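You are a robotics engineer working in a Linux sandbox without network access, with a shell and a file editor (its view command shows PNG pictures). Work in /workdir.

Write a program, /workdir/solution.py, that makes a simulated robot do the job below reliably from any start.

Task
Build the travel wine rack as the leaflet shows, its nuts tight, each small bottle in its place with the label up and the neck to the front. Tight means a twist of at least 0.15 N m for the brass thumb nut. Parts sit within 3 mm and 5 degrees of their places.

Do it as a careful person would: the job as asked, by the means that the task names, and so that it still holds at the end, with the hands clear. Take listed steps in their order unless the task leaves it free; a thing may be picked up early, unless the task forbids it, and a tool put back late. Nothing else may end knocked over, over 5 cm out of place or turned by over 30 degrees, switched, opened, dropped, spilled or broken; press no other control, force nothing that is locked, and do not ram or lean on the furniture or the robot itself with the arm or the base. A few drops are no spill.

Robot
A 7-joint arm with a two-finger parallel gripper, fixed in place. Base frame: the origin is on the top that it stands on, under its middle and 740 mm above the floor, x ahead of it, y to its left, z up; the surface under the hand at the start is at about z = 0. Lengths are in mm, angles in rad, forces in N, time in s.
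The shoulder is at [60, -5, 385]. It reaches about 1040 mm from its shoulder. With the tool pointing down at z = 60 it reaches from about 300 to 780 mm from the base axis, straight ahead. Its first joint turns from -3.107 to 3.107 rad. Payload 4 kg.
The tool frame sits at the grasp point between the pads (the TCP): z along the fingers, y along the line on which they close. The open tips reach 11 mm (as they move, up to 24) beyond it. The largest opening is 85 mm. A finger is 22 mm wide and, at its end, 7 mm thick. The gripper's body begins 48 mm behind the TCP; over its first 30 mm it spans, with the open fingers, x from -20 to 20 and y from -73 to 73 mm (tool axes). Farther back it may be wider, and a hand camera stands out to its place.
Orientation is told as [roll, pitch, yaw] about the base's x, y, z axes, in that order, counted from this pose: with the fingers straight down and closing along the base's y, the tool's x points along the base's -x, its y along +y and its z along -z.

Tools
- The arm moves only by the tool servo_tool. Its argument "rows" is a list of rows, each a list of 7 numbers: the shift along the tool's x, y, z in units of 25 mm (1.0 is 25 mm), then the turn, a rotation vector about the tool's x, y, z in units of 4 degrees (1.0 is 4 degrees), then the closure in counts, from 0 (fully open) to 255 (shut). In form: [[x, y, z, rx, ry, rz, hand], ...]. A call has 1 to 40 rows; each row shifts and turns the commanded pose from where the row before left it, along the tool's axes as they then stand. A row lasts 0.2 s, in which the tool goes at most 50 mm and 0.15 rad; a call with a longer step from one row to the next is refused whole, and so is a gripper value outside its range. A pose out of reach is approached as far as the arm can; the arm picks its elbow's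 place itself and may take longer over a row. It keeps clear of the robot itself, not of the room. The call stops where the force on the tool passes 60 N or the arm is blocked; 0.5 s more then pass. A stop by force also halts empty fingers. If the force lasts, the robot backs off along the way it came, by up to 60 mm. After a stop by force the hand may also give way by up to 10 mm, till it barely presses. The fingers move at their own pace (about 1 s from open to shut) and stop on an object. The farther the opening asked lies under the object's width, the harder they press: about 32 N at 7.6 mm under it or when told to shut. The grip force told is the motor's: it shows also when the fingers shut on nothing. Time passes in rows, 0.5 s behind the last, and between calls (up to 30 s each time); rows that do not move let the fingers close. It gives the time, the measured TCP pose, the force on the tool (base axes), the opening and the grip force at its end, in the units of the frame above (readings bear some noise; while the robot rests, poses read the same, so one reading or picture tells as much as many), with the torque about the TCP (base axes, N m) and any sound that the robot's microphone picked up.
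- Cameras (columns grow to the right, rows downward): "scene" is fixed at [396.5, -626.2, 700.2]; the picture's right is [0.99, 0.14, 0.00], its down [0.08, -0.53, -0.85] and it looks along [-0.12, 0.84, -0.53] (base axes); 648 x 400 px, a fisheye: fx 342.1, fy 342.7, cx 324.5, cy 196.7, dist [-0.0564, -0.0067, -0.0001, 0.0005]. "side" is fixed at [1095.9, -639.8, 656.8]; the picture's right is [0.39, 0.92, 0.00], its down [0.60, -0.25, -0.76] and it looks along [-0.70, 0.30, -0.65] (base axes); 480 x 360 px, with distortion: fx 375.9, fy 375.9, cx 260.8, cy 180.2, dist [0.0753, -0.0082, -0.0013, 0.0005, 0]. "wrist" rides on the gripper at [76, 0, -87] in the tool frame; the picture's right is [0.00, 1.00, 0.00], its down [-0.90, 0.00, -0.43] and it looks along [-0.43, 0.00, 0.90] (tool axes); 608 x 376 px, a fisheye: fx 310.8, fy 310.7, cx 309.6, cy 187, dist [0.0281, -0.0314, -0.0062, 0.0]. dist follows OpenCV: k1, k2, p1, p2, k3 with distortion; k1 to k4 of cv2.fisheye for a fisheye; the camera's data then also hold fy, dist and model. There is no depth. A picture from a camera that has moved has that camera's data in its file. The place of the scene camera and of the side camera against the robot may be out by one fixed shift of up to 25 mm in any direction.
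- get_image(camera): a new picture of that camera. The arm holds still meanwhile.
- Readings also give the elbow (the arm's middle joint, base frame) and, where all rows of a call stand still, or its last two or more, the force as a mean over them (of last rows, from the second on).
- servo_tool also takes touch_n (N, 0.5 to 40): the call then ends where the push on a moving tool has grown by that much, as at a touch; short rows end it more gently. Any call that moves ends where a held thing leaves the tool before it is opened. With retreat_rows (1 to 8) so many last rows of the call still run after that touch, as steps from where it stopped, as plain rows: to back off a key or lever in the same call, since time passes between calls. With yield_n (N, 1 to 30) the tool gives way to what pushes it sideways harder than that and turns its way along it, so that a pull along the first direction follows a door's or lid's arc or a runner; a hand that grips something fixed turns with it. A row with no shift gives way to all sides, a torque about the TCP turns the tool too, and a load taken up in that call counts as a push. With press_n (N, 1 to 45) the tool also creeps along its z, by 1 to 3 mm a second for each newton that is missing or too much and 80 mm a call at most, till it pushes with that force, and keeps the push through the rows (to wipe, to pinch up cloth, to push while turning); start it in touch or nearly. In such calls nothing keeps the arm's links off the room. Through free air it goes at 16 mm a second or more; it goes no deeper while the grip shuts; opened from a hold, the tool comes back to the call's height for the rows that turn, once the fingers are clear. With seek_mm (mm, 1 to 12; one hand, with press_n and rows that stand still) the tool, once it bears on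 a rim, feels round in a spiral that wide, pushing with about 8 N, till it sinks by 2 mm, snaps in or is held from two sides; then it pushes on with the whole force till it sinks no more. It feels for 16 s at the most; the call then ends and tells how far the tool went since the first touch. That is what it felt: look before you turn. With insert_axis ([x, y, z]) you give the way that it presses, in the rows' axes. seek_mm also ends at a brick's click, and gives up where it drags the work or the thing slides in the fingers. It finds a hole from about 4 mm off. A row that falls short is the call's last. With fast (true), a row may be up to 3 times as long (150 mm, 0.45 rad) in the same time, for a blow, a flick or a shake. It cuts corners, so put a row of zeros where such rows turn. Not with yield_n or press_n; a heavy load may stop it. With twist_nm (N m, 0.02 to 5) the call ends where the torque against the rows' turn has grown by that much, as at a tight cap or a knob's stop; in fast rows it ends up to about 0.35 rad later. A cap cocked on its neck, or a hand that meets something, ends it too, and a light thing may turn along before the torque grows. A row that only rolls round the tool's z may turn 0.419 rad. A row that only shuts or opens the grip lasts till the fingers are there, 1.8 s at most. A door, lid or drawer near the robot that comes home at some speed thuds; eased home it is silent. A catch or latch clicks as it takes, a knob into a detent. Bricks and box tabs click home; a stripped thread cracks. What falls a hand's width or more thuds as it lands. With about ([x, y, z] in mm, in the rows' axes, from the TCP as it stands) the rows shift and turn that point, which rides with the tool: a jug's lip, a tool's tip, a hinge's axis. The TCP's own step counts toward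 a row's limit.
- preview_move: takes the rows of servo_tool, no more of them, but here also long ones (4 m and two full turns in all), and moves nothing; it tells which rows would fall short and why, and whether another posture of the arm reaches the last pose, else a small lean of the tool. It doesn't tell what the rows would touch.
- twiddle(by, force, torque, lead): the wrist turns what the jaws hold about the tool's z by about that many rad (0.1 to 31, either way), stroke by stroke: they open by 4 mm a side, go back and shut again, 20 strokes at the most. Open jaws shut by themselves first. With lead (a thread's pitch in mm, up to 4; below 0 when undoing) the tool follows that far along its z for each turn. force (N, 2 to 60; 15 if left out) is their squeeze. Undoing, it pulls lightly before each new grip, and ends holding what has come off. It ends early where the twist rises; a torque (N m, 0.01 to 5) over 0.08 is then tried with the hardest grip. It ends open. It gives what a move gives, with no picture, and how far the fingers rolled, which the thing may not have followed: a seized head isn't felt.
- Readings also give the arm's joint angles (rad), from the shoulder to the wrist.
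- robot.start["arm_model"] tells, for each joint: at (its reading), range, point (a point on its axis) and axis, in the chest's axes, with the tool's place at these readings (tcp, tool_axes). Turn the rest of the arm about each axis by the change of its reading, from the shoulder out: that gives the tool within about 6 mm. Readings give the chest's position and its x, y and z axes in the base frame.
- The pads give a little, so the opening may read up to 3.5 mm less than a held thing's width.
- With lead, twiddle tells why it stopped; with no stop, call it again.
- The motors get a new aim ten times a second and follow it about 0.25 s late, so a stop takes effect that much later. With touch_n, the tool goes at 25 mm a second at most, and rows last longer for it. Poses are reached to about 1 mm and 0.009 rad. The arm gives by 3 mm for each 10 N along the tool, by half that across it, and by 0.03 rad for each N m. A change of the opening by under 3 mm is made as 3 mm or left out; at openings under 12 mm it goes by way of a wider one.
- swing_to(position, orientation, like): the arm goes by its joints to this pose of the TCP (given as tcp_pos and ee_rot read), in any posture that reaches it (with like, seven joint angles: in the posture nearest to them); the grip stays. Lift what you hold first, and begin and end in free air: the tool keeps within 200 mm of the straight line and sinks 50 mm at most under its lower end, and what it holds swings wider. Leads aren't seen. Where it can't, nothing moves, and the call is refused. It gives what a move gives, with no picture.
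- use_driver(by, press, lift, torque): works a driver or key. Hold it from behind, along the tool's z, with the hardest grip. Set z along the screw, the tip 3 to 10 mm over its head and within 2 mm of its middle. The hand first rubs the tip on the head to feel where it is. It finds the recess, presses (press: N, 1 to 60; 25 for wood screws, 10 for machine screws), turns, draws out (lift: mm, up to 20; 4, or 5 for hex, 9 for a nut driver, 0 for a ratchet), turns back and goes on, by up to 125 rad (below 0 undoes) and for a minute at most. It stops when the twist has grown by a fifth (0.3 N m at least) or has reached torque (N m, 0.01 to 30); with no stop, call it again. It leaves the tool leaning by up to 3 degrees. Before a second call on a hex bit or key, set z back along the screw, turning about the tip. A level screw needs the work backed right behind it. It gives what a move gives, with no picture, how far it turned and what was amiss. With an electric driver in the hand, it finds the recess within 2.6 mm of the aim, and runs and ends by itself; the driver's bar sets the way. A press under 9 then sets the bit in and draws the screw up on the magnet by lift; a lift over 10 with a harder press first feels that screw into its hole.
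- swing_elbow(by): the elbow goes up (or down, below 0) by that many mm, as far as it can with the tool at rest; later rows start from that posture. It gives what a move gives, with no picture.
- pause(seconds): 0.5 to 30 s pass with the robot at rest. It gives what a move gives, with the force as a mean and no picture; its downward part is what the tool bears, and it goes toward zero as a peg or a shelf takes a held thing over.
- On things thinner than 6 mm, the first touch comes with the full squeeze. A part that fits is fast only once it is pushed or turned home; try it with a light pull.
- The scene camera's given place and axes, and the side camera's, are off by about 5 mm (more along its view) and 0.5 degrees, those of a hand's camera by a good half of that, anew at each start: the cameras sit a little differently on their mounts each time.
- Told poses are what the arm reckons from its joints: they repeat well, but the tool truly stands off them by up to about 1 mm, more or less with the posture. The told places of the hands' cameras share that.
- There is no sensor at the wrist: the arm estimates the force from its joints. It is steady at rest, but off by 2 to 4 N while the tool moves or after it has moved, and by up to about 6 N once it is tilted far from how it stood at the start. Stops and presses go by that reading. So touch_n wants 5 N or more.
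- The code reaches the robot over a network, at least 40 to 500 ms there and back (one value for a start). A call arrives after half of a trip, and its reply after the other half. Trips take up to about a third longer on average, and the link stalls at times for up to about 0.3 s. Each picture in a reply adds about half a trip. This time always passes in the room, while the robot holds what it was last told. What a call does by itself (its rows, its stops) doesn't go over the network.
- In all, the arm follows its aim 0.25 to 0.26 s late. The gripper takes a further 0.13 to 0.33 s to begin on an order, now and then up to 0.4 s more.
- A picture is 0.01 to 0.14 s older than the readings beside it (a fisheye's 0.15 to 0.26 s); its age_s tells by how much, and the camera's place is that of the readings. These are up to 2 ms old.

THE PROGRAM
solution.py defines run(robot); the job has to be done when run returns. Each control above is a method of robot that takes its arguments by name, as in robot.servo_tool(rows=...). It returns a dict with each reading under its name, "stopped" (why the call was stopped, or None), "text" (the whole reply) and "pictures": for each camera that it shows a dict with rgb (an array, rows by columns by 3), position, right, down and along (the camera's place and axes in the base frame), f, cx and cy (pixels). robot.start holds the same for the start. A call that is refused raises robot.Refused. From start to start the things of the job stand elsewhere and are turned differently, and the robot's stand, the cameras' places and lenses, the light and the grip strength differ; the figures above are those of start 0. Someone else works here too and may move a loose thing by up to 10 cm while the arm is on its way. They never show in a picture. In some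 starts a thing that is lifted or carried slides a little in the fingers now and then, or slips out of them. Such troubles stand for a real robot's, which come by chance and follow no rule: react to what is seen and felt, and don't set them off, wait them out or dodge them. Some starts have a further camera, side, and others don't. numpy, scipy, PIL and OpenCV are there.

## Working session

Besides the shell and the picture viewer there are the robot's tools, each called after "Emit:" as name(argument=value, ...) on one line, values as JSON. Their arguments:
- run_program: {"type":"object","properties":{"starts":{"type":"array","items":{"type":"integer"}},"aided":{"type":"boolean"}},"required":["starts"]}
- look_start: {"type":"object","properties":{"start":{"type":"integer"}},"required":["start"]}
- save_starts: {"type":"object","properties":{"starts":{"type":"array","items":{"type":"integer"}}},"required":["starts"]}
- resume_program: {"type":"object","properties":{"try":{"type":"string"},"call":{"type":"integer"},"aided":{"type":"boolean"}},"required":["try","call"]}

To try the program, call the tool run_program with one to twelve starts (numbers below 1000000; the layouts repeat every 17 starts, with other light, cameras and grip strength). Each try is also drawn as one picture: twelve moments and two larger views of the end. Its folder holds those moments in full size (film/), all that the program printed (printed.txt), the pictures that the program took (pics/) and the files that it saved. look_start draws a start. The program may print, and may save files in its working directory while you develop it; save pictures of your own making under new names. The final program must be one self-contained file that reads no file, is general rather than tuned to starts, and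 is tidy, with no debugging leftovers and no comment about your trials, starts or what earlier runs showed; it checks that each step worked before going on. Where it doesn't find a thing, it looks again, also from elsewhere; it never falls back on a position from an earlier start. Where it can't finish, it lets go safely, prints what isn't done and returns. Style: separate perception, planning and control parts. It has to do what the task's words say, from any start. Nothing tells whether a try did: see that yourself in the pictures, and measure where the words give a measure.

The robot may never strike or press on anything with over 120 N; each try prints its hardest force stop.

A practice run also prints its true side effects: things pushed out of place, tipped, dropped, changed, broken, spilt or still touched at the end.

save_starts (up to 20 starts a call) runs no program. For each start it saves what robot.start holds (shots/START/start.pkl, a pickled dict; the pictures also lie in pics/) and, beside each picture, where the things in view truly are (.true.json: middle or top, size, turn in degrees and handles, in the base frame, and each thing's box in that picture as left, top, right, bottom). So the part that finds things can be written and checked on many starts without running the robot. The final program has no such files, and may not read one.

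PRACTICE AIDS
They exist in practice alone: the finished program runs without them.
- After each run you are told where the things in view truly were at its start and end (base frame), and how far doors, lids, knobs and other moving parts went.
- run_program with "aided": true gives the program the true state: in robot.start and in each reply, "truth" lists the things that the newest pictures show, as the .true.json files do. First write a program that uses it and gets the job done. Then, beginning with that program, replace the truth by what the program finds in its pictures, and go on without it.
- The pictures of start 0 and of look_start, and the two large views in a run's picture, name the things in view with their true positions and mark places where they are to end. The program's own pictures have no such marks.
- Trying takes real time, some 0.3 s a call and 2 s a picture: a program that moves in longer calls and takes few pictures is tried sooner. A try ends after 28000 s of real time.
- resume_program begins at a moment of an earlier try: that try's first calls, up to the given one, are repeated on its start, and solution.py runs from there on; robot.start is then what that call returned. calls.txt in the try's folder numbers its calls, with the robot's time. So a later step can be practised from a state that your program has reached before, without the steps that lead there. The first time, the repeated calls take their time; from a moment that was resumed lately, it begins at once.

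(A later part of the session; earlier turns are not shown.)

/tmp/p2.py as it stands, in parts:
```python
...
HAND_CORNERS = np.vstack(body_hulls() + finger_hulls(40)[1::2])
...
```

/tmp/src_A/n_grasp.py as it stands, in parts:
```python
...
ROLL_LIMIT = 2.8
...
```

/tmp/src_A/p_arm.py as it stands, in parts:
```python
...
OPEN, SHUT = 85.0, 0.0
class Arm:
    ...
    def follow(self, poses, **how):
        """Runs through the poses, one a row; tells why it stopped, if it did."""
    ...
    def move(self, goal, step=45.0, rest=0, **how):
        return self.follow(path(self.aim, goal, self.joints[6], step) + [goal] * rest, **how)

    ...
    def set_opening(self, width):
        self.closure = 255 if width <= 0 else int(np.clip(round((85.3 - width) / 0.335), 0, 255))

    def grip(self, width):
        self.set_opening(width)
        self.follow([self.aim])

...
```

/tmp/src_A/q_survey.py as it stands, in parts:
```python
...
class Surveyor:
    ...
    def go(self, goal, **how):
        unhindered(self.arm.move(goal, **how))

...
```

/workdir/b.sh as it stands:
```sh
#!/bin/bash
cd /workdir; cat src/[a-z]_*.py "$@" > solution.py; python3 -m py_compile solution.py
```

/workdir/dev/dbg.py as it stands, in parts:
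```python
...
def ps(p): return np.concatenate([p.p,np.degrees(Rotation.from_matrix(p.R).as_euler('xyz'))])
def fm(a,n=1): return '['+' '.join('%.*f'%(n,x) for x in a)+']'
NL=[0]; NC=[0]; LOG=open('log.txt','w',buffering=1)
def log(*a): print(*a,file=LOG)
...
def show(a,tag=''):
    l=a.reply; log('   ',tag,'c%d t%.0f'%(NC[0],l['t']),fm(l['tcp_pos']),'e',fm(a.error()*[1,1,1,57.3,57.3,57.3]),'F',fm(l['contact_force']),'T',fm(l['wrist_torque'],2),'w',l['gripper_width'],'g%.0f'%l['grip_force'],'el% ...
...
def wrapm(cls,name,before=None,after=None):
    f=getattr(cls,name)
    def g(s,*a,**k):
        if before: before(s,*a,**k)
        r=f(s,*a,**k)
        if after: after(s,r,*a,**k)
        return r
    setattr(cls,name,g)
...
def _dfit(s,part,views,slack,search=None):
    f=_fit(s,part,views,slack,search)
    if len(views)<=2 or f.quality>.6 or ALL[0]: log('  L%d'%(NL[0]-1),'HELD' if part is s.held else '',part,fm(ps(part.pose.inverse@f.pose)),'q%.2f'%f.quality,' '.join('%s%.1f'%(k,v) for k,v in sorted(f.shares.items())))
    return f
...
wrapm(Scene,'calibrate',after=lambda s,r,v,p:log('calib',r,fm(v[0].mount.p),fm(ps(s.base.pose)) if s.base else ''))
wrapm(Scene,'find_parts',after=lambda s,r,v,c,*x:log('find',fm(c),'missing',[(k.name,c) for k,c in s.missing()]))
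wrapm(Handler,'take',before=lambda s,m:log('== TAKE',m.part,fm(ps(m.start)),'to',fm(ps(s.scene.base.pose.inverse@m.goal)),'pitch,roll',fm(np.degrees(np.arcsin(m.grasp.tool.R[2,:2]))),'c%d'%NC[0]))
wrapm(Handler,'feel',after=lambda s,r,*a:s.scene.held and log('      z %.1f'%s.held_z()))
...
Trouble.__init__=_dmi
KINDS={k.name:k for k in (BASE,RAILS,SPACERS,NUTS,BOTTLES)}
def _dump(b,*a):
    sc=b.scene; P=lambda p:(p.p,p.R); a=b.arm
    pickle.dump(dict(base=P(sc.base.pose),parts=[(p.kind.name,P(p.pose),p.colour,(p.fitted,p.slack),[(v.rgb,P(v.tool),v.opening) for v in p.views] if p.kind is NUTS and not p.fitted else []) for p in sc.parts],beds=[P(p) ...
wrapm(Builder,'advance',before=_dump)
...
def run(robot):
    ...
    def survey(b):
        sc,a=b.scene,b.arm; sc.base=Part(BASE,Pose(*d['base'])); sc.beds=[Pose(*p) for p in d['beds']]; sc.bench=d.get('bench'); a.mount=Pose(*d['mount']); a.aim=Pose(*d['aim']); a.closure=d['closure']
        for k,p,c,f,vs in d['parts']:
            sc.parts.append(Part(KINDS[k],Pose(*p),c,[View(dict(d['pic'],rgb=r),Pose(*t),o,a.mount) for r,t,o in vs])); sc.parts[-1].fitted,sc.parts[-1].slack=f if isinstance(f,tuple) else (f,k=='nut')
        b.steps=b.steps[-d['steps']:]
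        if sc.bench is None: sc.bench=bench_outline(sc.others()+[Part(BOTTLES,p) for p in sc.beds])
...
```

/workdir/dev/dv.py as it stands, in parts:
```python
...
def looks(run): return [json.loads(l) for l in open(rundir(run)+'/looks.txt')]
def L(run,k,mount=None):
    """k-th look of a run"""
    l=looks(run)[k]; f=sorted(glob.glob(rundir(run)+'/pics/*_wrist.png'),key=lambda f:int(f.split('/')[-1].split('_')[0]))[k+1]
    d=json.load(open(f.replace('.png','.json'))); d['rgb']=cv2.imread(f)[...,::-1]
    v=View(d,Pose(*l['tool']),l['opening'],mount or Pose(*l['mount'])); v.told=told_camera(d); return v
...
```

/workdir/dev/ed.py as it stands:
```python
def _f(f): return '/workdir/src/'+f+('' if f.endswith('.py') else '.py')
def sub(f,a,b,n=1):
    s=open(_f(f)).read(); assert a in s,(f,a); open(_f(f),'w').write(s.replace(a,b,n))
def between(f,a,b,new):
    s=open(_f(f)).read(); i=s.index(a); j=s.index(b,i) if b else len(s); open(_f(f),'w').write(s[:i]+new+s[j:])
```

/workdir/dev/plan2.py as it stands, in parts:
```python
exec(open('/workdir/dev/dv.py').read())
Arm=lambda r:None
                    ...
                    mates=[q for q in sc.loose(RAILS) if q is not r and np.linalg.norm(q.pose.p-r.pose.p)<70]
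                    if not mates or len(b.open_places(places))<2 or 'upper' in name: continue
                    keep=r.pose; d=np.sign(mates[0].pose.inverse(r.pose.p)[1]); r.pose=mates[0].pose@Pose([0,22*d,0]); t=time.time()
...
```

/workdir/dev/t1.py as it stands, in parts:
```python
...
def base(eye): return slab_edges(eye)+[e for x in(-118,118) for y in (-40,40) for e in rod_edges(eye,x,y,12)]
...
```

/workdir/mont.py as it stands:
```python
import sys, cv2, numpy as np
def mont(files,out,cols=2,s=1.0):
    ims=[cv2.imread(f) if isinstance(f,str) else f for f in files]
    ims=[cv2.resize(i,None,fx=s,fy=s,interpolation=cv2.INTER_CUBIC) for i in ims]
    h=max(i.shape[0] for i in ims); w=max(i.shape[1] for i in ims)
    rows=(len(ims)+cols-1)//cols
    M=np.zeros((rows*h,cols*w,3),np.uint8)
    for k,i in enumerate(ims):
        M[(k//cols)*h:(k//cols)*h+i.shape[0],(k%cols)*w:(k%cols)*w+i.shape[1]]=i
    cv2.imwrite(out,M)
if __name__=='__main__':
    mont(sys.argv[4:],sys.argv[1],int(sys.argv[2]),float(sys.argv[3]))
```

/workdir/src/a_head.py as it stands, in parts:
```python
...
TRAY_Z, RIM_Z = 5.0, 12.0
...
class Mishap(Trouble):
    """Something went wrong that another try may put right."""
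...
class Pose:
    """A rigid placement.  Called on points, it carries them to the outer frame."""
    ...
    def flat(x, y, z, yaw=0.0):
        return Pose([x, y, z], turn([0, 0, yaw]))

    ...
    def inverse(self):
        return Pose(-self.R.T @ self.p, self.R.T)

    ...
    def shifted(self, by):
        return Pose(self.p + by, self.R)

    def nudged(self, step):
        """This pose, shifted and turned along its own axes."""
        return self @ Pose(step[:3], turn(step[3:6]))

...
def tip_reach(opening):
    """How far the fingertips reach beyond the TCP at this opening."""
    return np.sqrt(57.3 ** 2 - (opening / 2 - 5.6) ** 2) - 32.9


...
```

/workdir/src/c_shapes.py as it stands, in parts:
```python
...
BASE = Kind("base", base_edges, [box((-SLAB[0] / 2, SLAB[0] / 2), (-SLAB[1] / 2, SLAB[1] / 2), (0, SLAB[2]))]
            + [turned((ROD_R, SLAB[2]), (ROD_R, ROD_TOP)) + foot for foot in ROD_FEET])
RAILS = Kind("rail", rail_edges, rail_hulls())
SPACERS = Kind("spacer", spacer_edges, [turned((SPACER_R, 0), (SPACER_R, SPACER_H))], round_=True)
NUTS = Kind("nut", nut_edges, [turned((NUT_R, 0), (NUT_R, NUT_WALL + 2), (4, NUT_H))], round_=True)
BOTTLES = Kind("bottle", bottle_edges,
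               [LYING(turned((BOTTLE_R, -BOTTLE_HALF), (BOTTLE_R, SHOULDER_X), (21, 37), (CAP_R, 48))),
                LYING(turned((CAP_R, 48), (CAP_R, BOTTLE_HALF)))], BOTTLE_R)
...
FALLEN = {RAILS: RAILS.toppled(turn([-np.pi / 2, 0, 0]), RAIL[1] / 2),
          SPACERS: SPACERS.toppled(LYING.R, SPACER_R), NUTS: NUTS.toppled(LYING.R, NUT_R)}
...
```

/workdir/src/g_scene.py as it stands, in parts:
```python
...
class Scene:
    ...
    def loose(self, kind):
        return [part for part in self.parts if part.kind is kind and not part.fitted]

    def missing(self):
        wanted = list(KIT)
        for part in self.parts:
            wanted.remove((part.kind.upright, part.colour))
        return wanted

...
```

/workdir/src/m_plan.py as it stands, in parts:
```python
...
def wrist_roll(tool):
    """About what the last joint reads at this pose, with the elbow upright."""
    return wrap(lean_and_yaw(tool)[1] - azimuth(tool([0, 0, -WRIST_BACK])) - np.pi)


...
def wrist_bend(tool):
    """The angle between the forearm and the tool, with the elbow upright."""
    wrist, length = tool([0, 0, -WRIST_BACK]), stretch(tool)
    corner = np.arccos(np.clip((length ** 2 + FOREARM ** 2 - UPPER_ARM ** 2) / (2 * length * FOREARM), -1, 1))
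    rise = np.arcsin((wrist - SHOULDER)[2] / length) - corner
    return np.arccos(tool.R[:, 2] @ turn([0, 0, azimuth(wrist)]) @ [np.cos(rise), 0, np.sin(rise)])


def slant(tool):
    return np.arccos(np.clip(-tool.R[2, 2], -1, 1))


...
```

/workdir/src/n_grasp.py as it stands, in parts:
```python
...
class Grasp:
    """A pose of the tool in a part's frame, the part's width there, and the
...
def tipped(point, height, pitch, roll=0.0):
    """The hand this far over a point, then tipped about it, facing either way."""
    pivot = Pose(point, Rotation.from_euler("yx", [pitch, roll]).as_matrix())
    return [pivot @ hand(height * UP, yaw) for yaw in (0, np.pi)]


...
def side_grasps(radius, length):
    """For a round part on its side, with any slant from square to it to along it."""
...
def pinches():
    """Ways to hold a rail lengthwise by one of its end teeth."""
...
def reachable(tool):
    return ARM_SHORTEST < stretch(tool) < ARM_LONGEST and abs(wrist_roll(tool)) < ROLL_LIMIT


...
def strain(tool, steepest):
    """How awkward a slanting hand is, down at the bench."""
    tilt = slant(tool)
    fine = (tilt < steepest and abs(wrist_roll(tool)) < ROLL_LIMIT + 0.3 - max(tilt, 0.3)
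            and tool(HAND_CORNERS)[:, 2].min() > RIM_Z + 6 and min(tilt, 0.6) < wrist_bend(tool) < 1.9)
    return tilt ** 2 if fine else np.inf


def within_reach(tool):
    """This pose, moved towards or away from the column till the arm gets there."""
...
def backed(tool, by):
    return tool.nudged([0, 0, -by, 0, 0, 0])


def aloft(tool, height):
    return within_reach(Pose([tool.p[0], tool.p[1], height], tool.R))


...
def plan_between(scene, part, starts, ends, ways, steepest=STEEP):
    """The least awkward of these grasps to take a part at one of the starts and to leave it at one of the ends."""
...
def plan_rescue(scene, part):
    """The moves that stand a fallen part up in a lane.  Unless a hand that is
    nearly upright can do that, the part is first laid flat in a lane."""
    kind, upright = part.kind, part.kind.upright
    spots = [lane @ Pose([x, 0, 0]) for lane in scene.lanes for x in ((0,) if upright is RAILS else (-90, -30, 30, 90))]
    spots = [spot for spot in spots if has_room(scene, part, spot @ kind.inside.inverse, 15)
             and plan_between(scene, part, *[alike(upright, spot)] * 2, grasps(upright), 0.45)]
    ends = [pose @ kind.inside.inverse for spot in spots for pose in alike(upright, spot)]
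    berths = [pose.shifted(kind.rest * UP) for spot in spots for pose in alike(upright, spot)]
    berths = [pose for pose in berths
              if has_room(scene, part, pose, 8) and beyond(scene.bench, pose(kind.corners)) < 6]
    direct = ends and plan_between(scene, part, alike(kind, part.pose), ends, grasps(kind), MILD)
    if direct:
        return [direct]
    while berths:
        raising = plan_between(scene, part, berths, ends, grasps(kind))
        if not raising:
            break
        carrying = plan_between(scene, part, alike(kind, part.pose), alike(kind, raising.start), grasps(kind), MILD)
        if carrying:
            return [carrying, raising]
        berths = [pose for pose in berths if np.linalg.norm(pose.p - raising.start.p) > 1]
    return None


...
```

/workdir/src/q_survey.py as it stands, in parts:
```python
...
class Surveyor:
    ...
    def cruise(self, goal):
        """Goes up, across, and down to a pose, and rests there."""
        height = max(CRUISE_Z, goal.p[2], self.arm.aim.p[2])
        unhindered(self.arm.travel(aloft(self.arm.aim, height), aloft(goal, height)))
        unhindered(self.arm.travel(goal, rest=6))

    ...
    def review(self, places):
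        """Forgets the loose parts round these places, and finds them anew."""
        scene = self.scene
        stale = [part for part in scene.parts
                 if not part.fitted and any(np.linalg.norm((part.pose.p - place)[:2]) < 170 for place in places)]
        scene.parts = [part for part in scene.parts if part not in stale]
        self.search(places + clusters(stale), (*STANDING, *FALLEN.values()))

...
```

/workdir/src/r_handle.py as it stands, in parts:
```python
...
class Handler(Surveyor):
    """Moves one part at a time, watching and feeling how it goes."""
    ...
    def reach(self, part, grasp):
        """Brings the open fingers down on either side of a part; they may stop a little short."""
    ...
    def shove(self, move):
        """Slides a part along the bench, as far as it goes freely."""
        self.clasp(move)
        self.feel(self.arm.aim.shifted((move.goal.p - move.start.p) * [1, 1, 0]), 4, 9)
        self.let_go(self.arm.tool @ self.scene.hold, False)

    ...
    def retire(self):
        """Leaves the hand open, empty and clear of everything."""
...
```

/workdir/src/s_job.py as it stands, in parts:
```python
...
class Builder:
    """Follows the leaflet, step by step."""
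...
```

```bash
cd /workdir && export OMP_NUM_THREADS=1; sed -i 's/spot @ kind.inside.inverse, 15)/spot @ kind.inside.inverse, 12)/' src/n_grasp.py; sed -i "s/ or 'upper' in name: continue/ or 'lower' in name: continue/" dev/plan2.py;  (timeout 560 python3 dev/plan2.py psn 0 4 6 8 10 12 14 16 > /tmp/a.txt 2>&1 & timeout 560 python3 dev/plan2.py psn 3 5 7 9 11 13 15 > /tmp/b.txt 2>&1; wait); cat /tmp/a.txt /tmp/b.txt | tr -s ' ' | sed 's/array//g; s/np.float64//g' | awk '!/shove/ || /None/'
```

```text
0 spacer [ 154. -219. 15.] 7s 10l/r1.2/b0.2 > [ 131. -422.] 10l/r0.3/b0.6 | 45h/r0.8/b1.3 > [ 131. -422.] 45l/r0.8/b1.3
0 spacer [ 154. -229. -32.] 6s 5h/r-2.6/b0.1 > [ 131. -422.] 5h/r-2.8/b0.5 | 45h/r0.8/b1.3 > [ 131. -422.] 45l/r0.8/b1.3
0 nut [ 184. -292. -164.] 47s None
0 nut [ 120. -332. 1.] 6s 5l/r-1.7/b0.1 > [ 131. -422.] 5l/r0.4/b0.5 | 45h/r0.8/b1.3 > [ 131. -422.] 45l/r0.8/b1.2
4 spacer [193. -76. -9.] 31s None
4 spacer [ 225. -113. 135.] 6s 25l/r-0.1/b0.4 > [753. 98.] 25l/r-2.3/b0.5 | 45h/r0.9/b0.6 > [671. 93.] 45l/r-1.6/b0.9
4 nut [ 305. -169. -46.] 6s 20l/r-0.1/b0.6 > [ 306. -353.] 20l/r2.7/b0.4 | 45h/r-0.6/b1.3 > [ 346. -227.] 45l/r0.6/b1.2
4 nut [ 326. -167. 172.] 6s 10l/r0.4/b0.3 > [ 306. -353.] 10l/r-0.3/b0.6 | 45h/r-0.6/b1.3 > [ 346. -227.] 45l/r0.6/b1.2
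6 spacer [ 222. -226. 133.] 32s None
6 spacer [ 193. -245. 119.] 7s 0l/r0.0/b0.2 > [ 155. -423.] 0l/r1.0/b0.3 | 45l/r0.6/b1.4 > [ 29. -461.] 45h/r-0.6/b1.2
6 nut [ 206. -282. 19.] 5s 5l/r-1.6/b0.1 > [ 155. -423.] 5l/r-0.3/b0.5 | 45h/r-0.7/b1.3 > [ 155. -423.] 45l/r0.6/b1.4
6 nut [ 204. -315. -8.] 6s 10l/r-2.0/b0.2 > [ 155. -423.] 10l/r-0.3/b0.6 | 45h/r-0.7/b1.3 > [ 155. -423.] 45l/r0.6/b1.4
8 spacer [ 81. -222. 115.] 8s 5l/r0.3/b0.2 > [ 126. -415.] 5l/r0.9/b0.4 | 45l/r0.6/b1.4 > [ 132. -452.] 45h/r-0.6/b1.2
8 spacer [ 115. -247. 141.] 8s 0l/r0.7/b0.3 > [ 126. -415.] 0l/r0.9/b0.3 | 45l/r0.6/b1.4 > [ 132. -452.] 45h/r-0.6/b1.2
8 nut [ 117. -315. 38.] 6s 5l/r-1.0/b0.1 > [ 132. -452.] 5l/r-0.3/b0.5 | 45h/r-0.6/b1.2 > [ 126. -415.] 45l/r0.6/b1.3
8 nut [ 175. -318. 93.] 5s 5l/r-0.3/b0.2 > [ 132. -452.] 5l/r-0.3/b0.5 | 45h/r-0.6/b1.2 > [ 126. -415.] 45l/r0.6/b1.3
10 spacer [ 67. -210. -62.] 6s 5l/r0.4/b0.2 > [ 94. -453.] 5l/r1.2/b0.4 | 45l/r0.9/b1.2 > [ 34. -458.] 45h/r-0.7/b1.1
10 spacer [ 102. -198. 49.] 35s None
10 nut [ 129. -320. 153.] 6s 5l/r0.8/b0.1 > [ 34. -458.] 5l/r-0.4/b0.5 | 45h/r-0.7/b1.2 > [ 90. -399.] 45l/r-0.7/b1.2
10 nut [ 96. -360. 122.] 5s 5l/r0.4/b0.3 > [ 34. -458.] 5l/r-0.4/b0.5 | 45h/r-0.7/b1.2 > [ 90. -399.] 45l/r-0.7/b1.2
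12 spacer [ 213. -226. 68.] 6s 5l/r2.1/b0.3 > [ 191. -409.] 5l/r0.9/b0.4 | 45l/r0.6/b1.4 > [ 11. -463.] 45h/r0.7/b1.1
12 spacer [ 231. -212. 83.] 6s 5h/r-0.9/b0.3 > [ 191. -409.] 5h/r-2.2/b0.4 | 45l/r0.6/b1.4 > [ 11. -463.] 45h/r0.7/b1.1
12 nut [ 197. -335. -37.] 4s 10l/r-2.5/b0.2 > [ 191. -409.] 10l/r-0.3/b0.6 | 45h/r-0.6/b1.3 > [ 191. -463.] 45l/r0.7/b1.5
12 nut [ 238. -303. -165.] 4s 5l/r1.2/b0.2 > [ 191. -409.] 5l/r-0.3/b0.5 | 45h/r-0.6/b1.3 > [ 191. -463.] 45l/r0.7/b1.5
14 spacer [ 266. -242. -107.] 7s 10l/r-0.9/b0.2 > [ 197. -419.] 10l/r0.8/b0.6 | 45l/r0.6/b1.5 > [ 11. -447.] 45h/r-0.6/b1.2
14 spacer [ 250. -205. 168.] 7s 5h/r0.7/b0.3 > [ 197. -419.] 5h/r-2.3/b0.5 | 45l/r0.6/b1.5 > [ 11. -447.] 45h/r-0.6/b1.2
14 nut [ 244. -248. 143.] 9s 10h/r0.4/b0.4 > [ 197. -419.] 10h/r-2.4/b0.6 | 45l/r0.6/b1.4 > [ 691. -463.] 45h/r-0.9/b0.6
14 nut [ 238. -329. -126.] 6s 15h/r2.2/b0.5 > [ 691. -463.] 15h/r-0.8/b1.1 | 45h/r-0.9/b0.6 > [ 197. -419.] 45l/r0.6/b1.4
16 spacer [ 193. -244. 34.] 7s 5l/r1.6/b0.2 > [ 194. -417.] 5l/r0.7/b0.5 | 45l/r0.5/b1.5 > [ 14. -427.] 45h/r0.9/b1.2
16 spacer [ 234. -215. 8.] 7s 10l/r-1.9/b0.4 > [ 194. -417.] 10l/r0.7/b0.6 | 45l/r0.5/b1.5 > [ 14. -427.] 45h/r0.9/b1.2
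16 nut [ 224. -319. 66.] 5s 5l/r-0.8/b0.2 > [ 197. -471.] 5l/r-0.5/b0.6 | 45h/r-0.9/b1.0 > [ 194. -417.] 45l/r0.5/b1.5
16 nut [ 193. -307. -111.] 5s 5l/r2.3/b0.1 > [ 197. -471.] 5l/r-0.5/b0.6 | 45h/r-0.9/b1.0 > [ 194. -417.] 45l/r0.5/b1.5
3 spacer [ 297. -312. -72.] 8s 10l/r-0.3/b0.5 > [ 239. -407.] 10l/r0.6/b0.6 | 45l/r0.5/b1.6 > [ 64. -476.] 45h/r-0.8/b1.0
3 spacer [ 232. -259. 156.] 8s 10l/r0.5/b0.3 > [ 239. -407.] 10l/r0.6/b0.6 | 45l/r0.5/b1.6 > [ 64. -476.] 45h/r-0.8/b1.0
3 nut [ 333. -292. -174.] 39s None
3 nut [ 243. -315. -95.] 18s 10l/r2.4/b0.2 > [ 244. -460.] 10l/r-0.5/b0.8 | 45h/r-0.9/b0.9 > [ 239. -407.] 45l/r0.5/b1.5
5 spacer [ 252. -189. 138.] 7s 0l/r0.0/b0.2 > [ 217. -423.] 0l/r1.0/b0.4 | 45l/r0.6/b1.4 > [ 97. -477.] 45h/r0.8/b1.0
5 spacer [ 227. -237. 18.] 8s 5l/r-1.8/b0.2 > [ 217. -423.] 5l/r0.9/b0.5 | 45l/r0.6/b1.4 > [ 97. -477.] 45h/r0.8/b1.0
5 nut [ 281. -310. 84.] 11s 5l/r-0.7/b0.3 > [ 217. -423.] 5l/r-2.1/b0.3 | 45l/r0.6/b1.4 > [ 691. -463.] 45h/r-0.9/b0.6
5 nut [ 216. -277. -37.] 42s None
7 spacer [ 260. -204. -81.] 8s 5h/r-0.7/b0.3 > [ 241. -417.] 5h/r-2.3/b0.5 | 45l/r0.6/b1.5 > [ 241. -417.] 45h/r0.8/b1.1
7 spacer [ 238. -222. -46.] 7s 5h/r0.1/b0.3 > [ 241. -417.] 5h/r-2.3/b0.5 | 45l/r0.6/b1.5 > [ 241. -417.] 45h/r0.8/b1.1
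7 nut [ 263. -277. -73.] 6s 15l/r-0.3/b0.5 > [ 691. -463.] 15l/r2.4/b1.1 | 45h/r-0.9/b0.6 > [ 241. -417.] 45l/r0.4/b1.6
7 nut [ 246. -299. 100.] 35s None
9 spacer [ 135. -210. -143.] 5s 10l/r-1.0/b0.2 > [ 125. -421.] 10l/r1.0/b0.5 | 45l/r0.7/b1.3 > [ 3. -471.] 45h/r-0.8/b1.0
9 spacer [ 171. -187. -31.] 5s 5l/r0.4/b0.2 > [ 125. -421.] 5l/r1.0/b0.4 | 45l/r0.7/b1.3 > [ 3. -471.] 45h/r-0.8/b1.0
9 nut [ 162. -310. 10.] 5s 5l/r-1.6/b0.1 > [ 125. -421.] 5l/r0.3/b0.5 | 45h/r0.7/b1.3 > [ 125. -421.] 45l/r0.7/b1.2
9 nut [ 130. -367. 23.] 5s 5l/r-1.3/b0.2 > [ 125. -421.] 5l/r0.3/b0.5 | 45h/r0.7/b1.3 > [ 125. -421.] 45l/r0.7/b1.2
11 spacer [ 114. -168. -144.] 31s None
11 spacer [ 100. -209. -26.] 28s None
11 nut [ 127. -303. -19.] 6s 5l/r-2.0/b0.1 > [ -29. -463.] 5l/r0.4/b0.6 | 45h/r0.8/b1.1 > [ 91. -409.] 45l/r0.8/b1.1
11 nut [ 67. -263. -176.] 5s 5l/r1.5/b0.2 > [ -29. -463.] 5l/r0.4/b0.6 | 45h/r0.8/b1.1 > [ 91. -409.] 45l/r0.8/b1.1
13 spacer [ 254. -236. -68.] 7s 10h/r-0.4/b0.4 > [ 197. -366.] 10h/r-2.5/b0.5 | 45l/r0.5/b1.4 > [ 140. -423.] 45h/r0.8/b1.2
13 spacer [ 210. -126. -19.] 30s None
13 nut [ 259. -258. -32.] 5s 10l/r-2.7/b0.3 > [ 140. -423.] 10l/r-0.4/b0.6 | 45h/r-0.8/b1.2 > [ 197. -366.] 45l/r0.5/b1.4
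13 nut [ 228. -248. -67.] 6s 5h/r-0.2/b0.3 > [ 140. -423.] 5h/r2.8/b0.5 | 45h/r-0.8/b1.2 > [ 197. -366.] 45l/r0.5/b1.4
15 spacer [ 216. -235. 124.] 7s 10l/r0.0/b0.2 > [ 213. -406.] 10l/r0.6/b0.6 | 45l/r0.5/b1.5 > [ 154. -462.] 45h/r-0.8/b1.0
15 spacer [ 193. -223. -79.] 32s None
15 nut [ 283. -280. -21.] 5s 15l/r-2.5/b0.4 > [ 214. -460.] 15l/r0.4/b0.9 | 45h/r0.9/b1.0 > [ 213. -406.] 45l/r0.5/b1.5
15 nut [ 236. -293. 140.] 5s 5l/r0.3/b0.2 > [ 214. -460.] 5l/r0.5/b0.6 | 45h/r0.9/b1.0 > [ 213. -406.] 45l/r0.5/b1.5
```

```bash
cd /workdir && export OMP_NUM_THREADS=1; cat > /tmp/p4.py <<'E'
exec(open('/workdir/dev/ed.py').read())
between('n_grasp','def side_grasps','@lru_cache','''def side_grasps(radius, length):
    """For a round part on its side: across it, with any slant from square to it to along it, and by its ends."""
    for pitch in np.radians(range(-25, 91, 5)):
        least, best = 11 * np.cos(pitch) + 1.5 - length / 2, 12 * np.sin(pitch)
        low = 11 * abs(np.sin(pitch)) + 1.5 - radius
        for along in {max(least, best + shift) for shift in ((-14, 0, 12) if length > 30 else (-length,))}:
            for tool in tipped([along, 0, low], tip_reach(2 * radius), pitch):
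                yield Grasp(tool, 2 * radius, 8, (along - best) / 300)
        for aside in (-5, 0, 5) if pitch < MILD else ():
            for tool in tipped([aside, 0, low], tip_reach(length), pitch):
                yield Grasp(Pose.flat(0, 0, 0, np.pi / 2) @ tool, length, 8, 0.1 + abs(aside) / 300)


''')
E
python3 /tmp/p4.py;  (timeout 560 python3 dev/plan2.py sn 0 4 6 10 > /tmp/a.txt 2>&1 & timeout 560 python3 dev/plan2.py sn 3 5 7 11 13 15 > /tmp/b.txt 2>&1; wait); cat /tmp/a.txt /tmp/b.txt | tr -s ' ' | grep -c '|'; grep -h None /tmp/a.txt /tmp/b.txt
```

```text
33
4 spacer [193. -76.  -9.] 44s None
6 spacer [ 222. -226.  133.] 41s None
10 spacer [ 102. -198.   49.] 52s None
5 nut [ 216. -277.  -37.] 77s None
11 spacer [ 114. -168. -144.] 48s None
11 spacer [ 100. -209.  -26.] 46s None
13 spacer [ 210. -126.  -19.] 46s None
```

```bash
cd /workdir && export OMP_NUM_THREADS=1; cat > /tmp/p5.py <<'E'
exec(open('/workdir/dev/ed.py').read())
between('n_grasp','def strain','def within_reach','''def strain(tool, steepest):
    """How awkward a slanting hand is, down at the bench."""
    tilt = slant(tool)
    if tilt > steepest or tool(HAND_CORNERS)[:, 2].min() < RIM_Z + 6:
        return np.inf
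    if tilt > MILD and not (abs(wrist_roll(tool)) < ROLL_LIMIT - tilt and 0.6 < wrist_bend(tool) < 1.9):
        return np.inf
    return tilt ** 2


''')
E
python3 /tmp/p5.py;  (timeout 560 python3 dev/plan2.py sn 4 6 10 > /tmp/a.txt 2>&1 & timeout 560 python3 dev/plan2.py sn 5 11 13 > /tmp/b.txt 2>&1; wait); cat /tmp/a.txt /tmp/b.txt | tr -s ' ' | grep -E 'None|193|102|114|100|210'
```

```text
4 spacer [193. -76. -9.] 7s 15l/r0.2/b0.1 > [753. 98.] 15l/r-2.4/b0.7 | 45h/r0.9/b0.6 > [671. 93.] 45l/r-1.6/b0.9
6 spacer [ 193. -245. 119.] 10s 0l/r0.0/b0.2 > [ 155. -423.] 0l/r1.0/b0.3 | 45l/r0.6/b1.4 > [ 29. -461.] 45h/r-0.6/b1.2
10 spacer [ 67. -210. -62.] 10s 5l/r0.4/b0.2 > [ 94. -453.] 5l/r1.2/b0.4 | 45l/r0.9/b1.2 > [ 34. -458.] 45h/r-0.7/b1.1
10 spacer [ 102. -198. 49.] 10s 10l/r-0.7/b0.2 > [ 94. -453.] 10l/r1.2/b0.5 | 45l/r0.9/b1.2 > [ 34. -458.] 45h/r-0.7/b1.1
5 nut [ 216. -277. -37.] 73s None
11 spacer [ 114. -168. -144.] 9s 20l/r-0.7/b0.2 > [ 91. -463.] 20l/r1.2/b0.6 | 45l/r1.0/b1.1 > [ 91. -463.] 45h/r-0.6/b1.2
11 spacer [ 100. -209. -26.] 9s 10l/r0.7/b0.2 > [ 91. -463.] 10l/r1.4/b0.5 | 45l/r1.0/b1.1 > [ 91. -463.] 45h/r-0.6/b1.2
13 spacer [ 210. -126. -19.] 11s 10l/r0.3/b0.1 > [ 197. -366.] 10l/r0.6/b0.5 | 45l/r0.5/b1.4 > [ 140. -423.] 45h/r0.8/b1.2
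```

```bash
cd /workdir && python3 - <<'E'
import re
for f in ('dev/dbg.py','dev/dv.py'):
    s=open(f).read()
    s=s.replace("for k in (BASE,RAILS,SPACERS,NUTS,BOTTLES)}","for k in (BASE,*STANDING,*FALLEN.values())}")
    s=s.replace("beds=[P(p) for p in sc.beds],","beds=[P(p) for p in sc.beds],lanes=[P(p) for p in sc.lanes],")
    s=s.replace("sc.beds=[Pose(*p) for p in d['beds']]","sc.beds=[Pose(*p) for p in d['beds']]; sc.lanes=[Pose(*p) for p in d.get('lanes',[])]")
    s=s.replace("wrapm(Handler,'take',before","wrapm(Handler,'clasp',before")
    s=s.replace("after=lambda s,r,v,c,*x:log('find',fm(c),'missing',[(k.name,c) for k,c in s.missing()]))","after=lambda s,r,v,c,*x:log('find L%d'%(NL[0]-len(v)),fm(c,0),'missing',' '.join(c or k.name for k,c in s.missing()),'|',' '.join('%s %s q%.2f'%(p,fm(ps(p.pose),0),getattr(p,'q',0)) for p in s.parts if p.fallen)))\nwrapm(Scene,'_try_guess',after=lambda s,r,p:setattr(p,'q',r))")
    s=s.replace("if len(views)<=2 or f.quality>.6 or ALL[0]:","if len(views)<=2 or f.quality>.66 and not part.fallen or ALL[0]:")
    open(f,'w').write(s)
E
cat > dev/e20.py <<'E'


TRIES=20
LEFT={SPACERS:3,NUTS:3}; RNG=np.random.default_rng(5)
_take=Handler.take
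def _dtake(h,m):
    _take(h,m); k=m.part.kind; a=h.arm
    if LEFT.get(k,0)>0:
        LEFT[k]-=1
        top=aloft(a.aim,RNG.uniform(110,200) if k is SPACERS else 175)
        a.move(top)
        if k is NUTS:
            top=min((top.nudged([0,0,0,0,s,0]) for s in (-.9,.9)),key=lambda t:-t.R[2,0])
            if not reachable(top): top=within_reach(top)
            a.move(top,rest=3)
        a.grip(45); a.grip(SHUT); log('== DROP',k.name,fm(a.tool.p),'c%d'%NC[0])
        raise Mishap('dropped')
Handler.take=_dtake
_survey=Builder.survey
def _dsurvey(b):
    _survey(b); sc=b.scene; R=sorted(sc.loose(RAILS),key=lambda r:np.linalg.norm(r.pose.p-sc.base.pose.p))
    spots=[]
    while R:
        r=R.pop(0); o=min(R,key=lambda q:np.linalg.norm(q.pose.p-r.pose.p)); R.remove(o)
        d=r.pose.inverse(o.pose.p)[1]; m=plan_between(sc,r,[r.pose],[r.pose@Pose([0,d-np.sign(d)*22.5,0])],pinches())
        if m: b.hands.shove(m); spots.append(r.pose.p)
    b.arm.set_opening(OPEN); b.hands.review(spots)
Builder.survey=_dsurvey
E
./b.sh dev/dbg.py dev/e20.py
```

```text
(no output)
```

Emit:
run_program(starts=[1], aided=true)

```text
start 1: the program ran to its end; ended at 205 s after 90 calls; force stops 0; side effects: none; picture: runs/023_start1/film.png
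truly, at the start (base frame, mm): marble rack base middle [413.0, -226.0, 68.0], turned 74.0 degrees; small green-labelled bottle middle [-15.0, -271.0, 30.0], turned 177.0 degrees; small red-labelled bottle middle [60.0, -271.0, 30.0], turned -3.0 degrees; small blue-labelled bottle middle [133.0, -280.0, 30.0], turned 177.0 degrees; walnut rail middle [79.0, -412.0, 20.0], turned -3.0 degrees; brass spacer middle [203.0, -212.0, 31.0], turned -3.0 degrees; walnut rail middle [76.0, -466.0, 20.0], turned -3.0 degrees; brass spacer middle [200.0, -262.0, 31.0], turned -3.0 degrees; small white-labelled bottle middle [833.0, -270.0, 30.0], turned 0.0 degrees; small purple-labelled bottle middle [759.0, -274.0, 30.0], turned 180.0 degrees; small yellow-labelled bottle middle [685.0, -270.0, 30.0], turned 0.0 degrees; walnut rail middle [731.0, -409.0, 20.0], turned 0.0 degrees; brass spacer middle [619.0, -202.0, 31.0], turned 0.0 degrees; walnut rail middle [731.0, -463.0, 20.0], turned 0.0 degrees; brass spacer middle [619.0, -252.0, 31.0], turned 0.0 degrees; brass thumb nut middle [197.0, -312.0, 16.0], turned -3.0 degrees
truly, at the end (base frame, mm): marble rack base middle [413.0, -226.0, 68.0], turned 74.0 degrees; small green-labelled bottle middle [-15.0, -271.0, 30.0], turned 177.0 degrees; small red-labelled bottle middle [60.0, -271.0, 30.0], turned -3.0 degrees; small blue-labelled bottle middle [133.0, -280.0, 30.0], turned 177.0 degrees; walnut rail middle [79.0, -412.0, 20.0], turned -3.0 degrees; brass spacer middle [203.0, -212.0, 31.0], turned -3.0 degrees; walnut rail middle [76.0, -466.0, 20.0], turned -3.0 degrees; brass spacer middle [200.0, -262.0, 31.0], turned -3.0 degrees; small white-labelled bottle middle [835.0, -269.0, 30.0], turned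 1.0 degrees; small purple-labelled bottle middle [761.0, -274.0, 30.0], turned -179.0 degrees; small yellow-labelled bottle middle [687.0, -271.0, 30.0], turned 1.0 degrees; walnut rail middle [726.0, -412.0, 20.0], turned 1.0 degrees; brass spacer middle [622.0, -204.0, 31.0], turned 1.0 degrees; walnut rail middle [736.0, -463.0, 20.0], turned 1.0 degrees; brass spacer middle [622.0, -254.0, 31.0], turned 1.0 degrees; brass thumb nut middle [197.0, -312.0, 16.0], turned -3.0 degrees
Stopped: the fingers did not close on the rail. Not done: two lower rails, the lower bottles, four spacers, two upper rails, four nuts, the upper bottles.
```

```bash
cd /workdir && sed -n '/== TAKE/,$p' runs/023_start1/log.txt | cut -c1-170 | head -30; python3 - <<'E'
exec(open('/workdir/dev/dv.py').read())
n=len(looks(23)); mont([L(23,k).rgb[...,::-1] for k in range(n-2,n)],'v/m.png',2,1.2)
E
```

```text
== TAKE rail [730.9 -409.4 5.0 -0.0 -0.0 -0.1] to [-116.2 -365.7 5.5 -0.1 -0.0 -73.7] pitch,roll [-0.0 -17.2] c76
  L25  rail [0.4 0.1 0.5 0.0 -0.0 0.0] q0.99 end1.0 foot1.0 hole1.0 lip1.0 ridge1.0 top1.0
  L26  rail [-0.8 0.2 0.4 0.0 0.0 -0.0] q0.98 end1.0 foot1.0 hole1.0 lip1.0 ridge1.0 top1.0
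    >to c82 t189 [615.7 -404.5 45.0] e [-0.2 0.5 -1.0 0.3 0.1 -0.2] F [-0.1 -0.8 0.6] T [0.20 -0.10 0.06] w 55.2 g0 el36 J [-0.17 -0.76] -0.86 
    land2 c85 t196 [615.7 -404.9 45.3] e [-0.2 0.1 -0.7 0.2 0.0 0.1] F [0.8 -0.9 -1.1] T [0.13 -0.01 0.09] w 55.2 g0 el36 J [-0.17 -0.75] -0.85 
  L27  rail [0.2 -0.3 -0.0 0.0 0.0 -0.1] q0.92 end1.0 foot1.0 hole1.0 lip1.0 ridge1.0 top0.8
    > c87 t198 [616.1 -409.9 59.0] e [0.0 0.0 0.0 0.0 0.0 0.0] F [-0.2 0.3 -1.5] T [0.09 -0.18 -0.03] w 0.0 g27 el35 J [-0.16 -0.75] -0.85 r 1: the held thing left the to
    grip0 c87 t198 [616.1 -409.9 59.0] e [0.0 0.0 0.0 0.0 0.0 0.0] F [-0.2 0.3 -1.5] T [0.09 -0.18 -0.03] w 0.0 g27 el35 J [-0.16 -0.75] -0.85 r 1: the held thing left th
!! MISHAP c87 the fingers did not close on the rail
    grip55 c88 t200 [617.0 -410.5 60.6] e [0.9 -0.6 1.6 0.1 0.1 -0.0] F [0.1 -0.2 2.1] T [-0.08 -0.03 0.10] w 55.7 g0 el35 J [-0.16 -0.75] -0.85 
```

View /workdir/v/m.png

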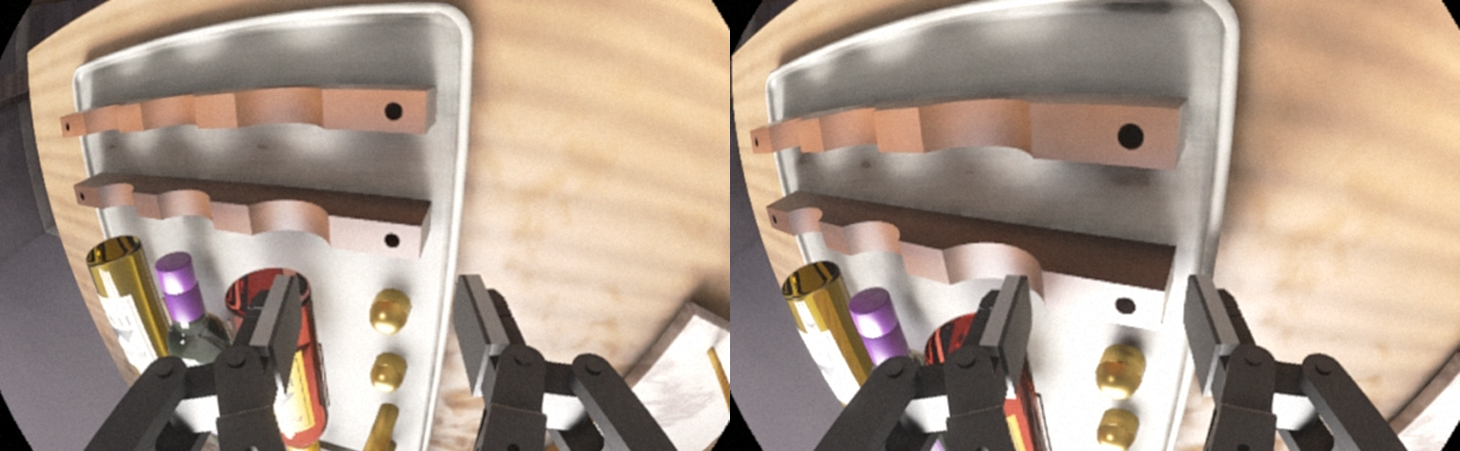

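```bash
cd /workdir && cat > dev/e21.py <<'E'


def run(robot):
    b=Builder(robot); b.survey(); a,sc,h=b.arm,b.scene,b.hands
    R=sorted(sc.loose(RAILS),key=lambda r:-r.pose.p[1]-.1*r.pose.p[0]); r=[q for q in R if q.pose.p[0]>400][0]
    def truth():
        t=a.robot.get_image(camera='wrist').get('truth',[])
        with open('looks.txt','a') as f: f.write(open('looks.txt').readlines()[-1])
        NL[0]+=1
        return [(x['centre'],x['size'],x['yaw']) for x in t if ('rail' in x['name'] or 'spacer' in x['name']) and x['centre'][0]>400]
    sign=-1
    for tilt,depth,over in ((0,7,3),(.17,6,3),(.3,4,3),(.3,6,6),(0,4,3),(0,7,6),(.17,8,3)):
        xi=68+np.sqrt(625-(13+depth)**2); w=(130-xi)/np.cos(tilt); mid=((130+xi)/2,30-depth-w/2*np.sin(tilt))
        G=[Grasp(Pose.flat(end*mid[0],0,0,end*np.pi/2)@t,w,9) for end in (-1,1) for t in tipped([0,0,mid[1]],tip_reach(w),0,tilt)]
        m=plan_between(sc,r,[r.pose],[r.pose],G); g=m.grasp; h.move=m
        log('== TRY',tilt,depth,over,'w%.1f'%w,'c0')
        a.set_opening(g.opening); h.cruise(within_reach(backed(r.pose@g.tool,130))); h.reach(r,g)
        for k in range(6,-over-1,-3):
            a.set_opening(w+k); a.follow([a.aim]*5); show(a,'w%+d'%k)
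        start=a.aim; hold=a.tool.inverse@r.pose
        for d in (5,10,15,20):
            a.move(start.shifted(r.pose.R[:,1]*sign*d*np.sign(r.pose.R[1,1])),step=3,rest=2); show(a,'d%d'%d)
        a.grip(g.opening); r.pose=a.tool@hold; log('want',fm(r.pose.p)); h.go(backed(a.aim,60),step=10,rest=3); log('truth',truth()); sign=-sign
        a.set_opening(OPEN); h.review([r.pose.p]); r=max([q for q in sc.loose(RAILS) if q.pose.p[0]>400],key=lambda q:q.pose.p[1])
    h.retire()
E
./b.sh dev/dbg.py dev/e21.py
```

```text
(no output)
```

Emit:
run_program(starts=[0], aided=true)

```text
start 0: the program ran to its end; ended at 722 s after 326 calls; force stops 0; side effects: none; picture: runs/024_start0/film.png
truly, at the start (base frame, mm): marble rack base middle [358.0, -259.0, 68.0], turned -151.0 degrees; small green-labelled bottle middle [-63.0, -290.0, 30.0], turned -179.0 degrees; small red-labelled bottle middle [11.0, -285.0, 30.0], turned 1.0 degrees; small blue-labelled bottle middle [85.0, -288.0, 30.0], turned -179.0 degrees; walnut rail middle [41.0, -424.0, 20.0], turned 1.0 degrees; brass spacer middle [151.0, -216.0, 31.0], turned 1.0 degrees; walnut rail middle [41.0, -478.0, 20.0], turned 1.0 degrees; brass spacer middle [151.0, -266.0, 31.0], turned 1.0 degrees; small white-labelled bottle middle [783.0, -270.0, 30.0], turned 0.0 degrees; small purple-labelled bottle middle [709.0, -274.0, 30.0], turned 180.0 degrees; small yellow-labelled bottle middle [635.0, -270.0, 30.0], turned 0.0 degrees; walnut rail middle [681.0, -409.0, 20.0], turned 0.0 degrees; brass spacer middle [569.0, -202.0, 31.0], turned 0.0 degrees; walnut rail middle [681.0, -463.0, 20.0], turned 0.0 degrees; brass spacer middle [569.0, -252.0, 31.0], turned 0.0 degrees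; brass thumb nut middle [152.0, -316.0, 16.0], turned 1.0 degrees
truly, at the end (base frame, mm): marble rack base middle [358.0, -259.0, 68.0], turned -151.0 degrees; small green-labelled bottle middle [-63.0, -290.0, 30.0], turned -179.0 degrees; small red-labelled bottle middle [11.0, -285.0, 30.0], turned 1.0 degrees; small blue-labelled bottle middle [85.0, -288.0, 30.0], turned -179.0 degrees; walnut rail middle [41.0, -424.0, 20.0], turned 1.0 degrees; brass spacer middle [151.0, -216.0, 31.0], turned 1.0 degrees; walnut rail middle [41.0, -478.0, 20.0], turned 1.0 degrees; brass spacer middle [151.0, -266.0, 31.0], turned 1.0 degrees; small white-labelled bottle middle [784.0, -270.0, 30.0], turned 0.0 degrees; small purple-labelled bottle middle [710.0, -274.0, 30.0], turned -180.0 degrees; small yellow-labelled bottle middle [636.0, -270.0, 30.0], turned 0.0 degrees; walnut rail middle [693.0, -427.0, 20.0], turned 9.0 degrees; brass spacer middle [570.0, -202.0, 31.0], turned 0.0 degrees; walnut rail middle [682.0, -467.0, 20.0], turned 2.0 degrees; brass spacer middle [570.0, -252.0, 31.0], turned 0.0 degrees; brass thumb nut middle [152.0, -316.0, 16.0], turned 1.0 degrees
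```

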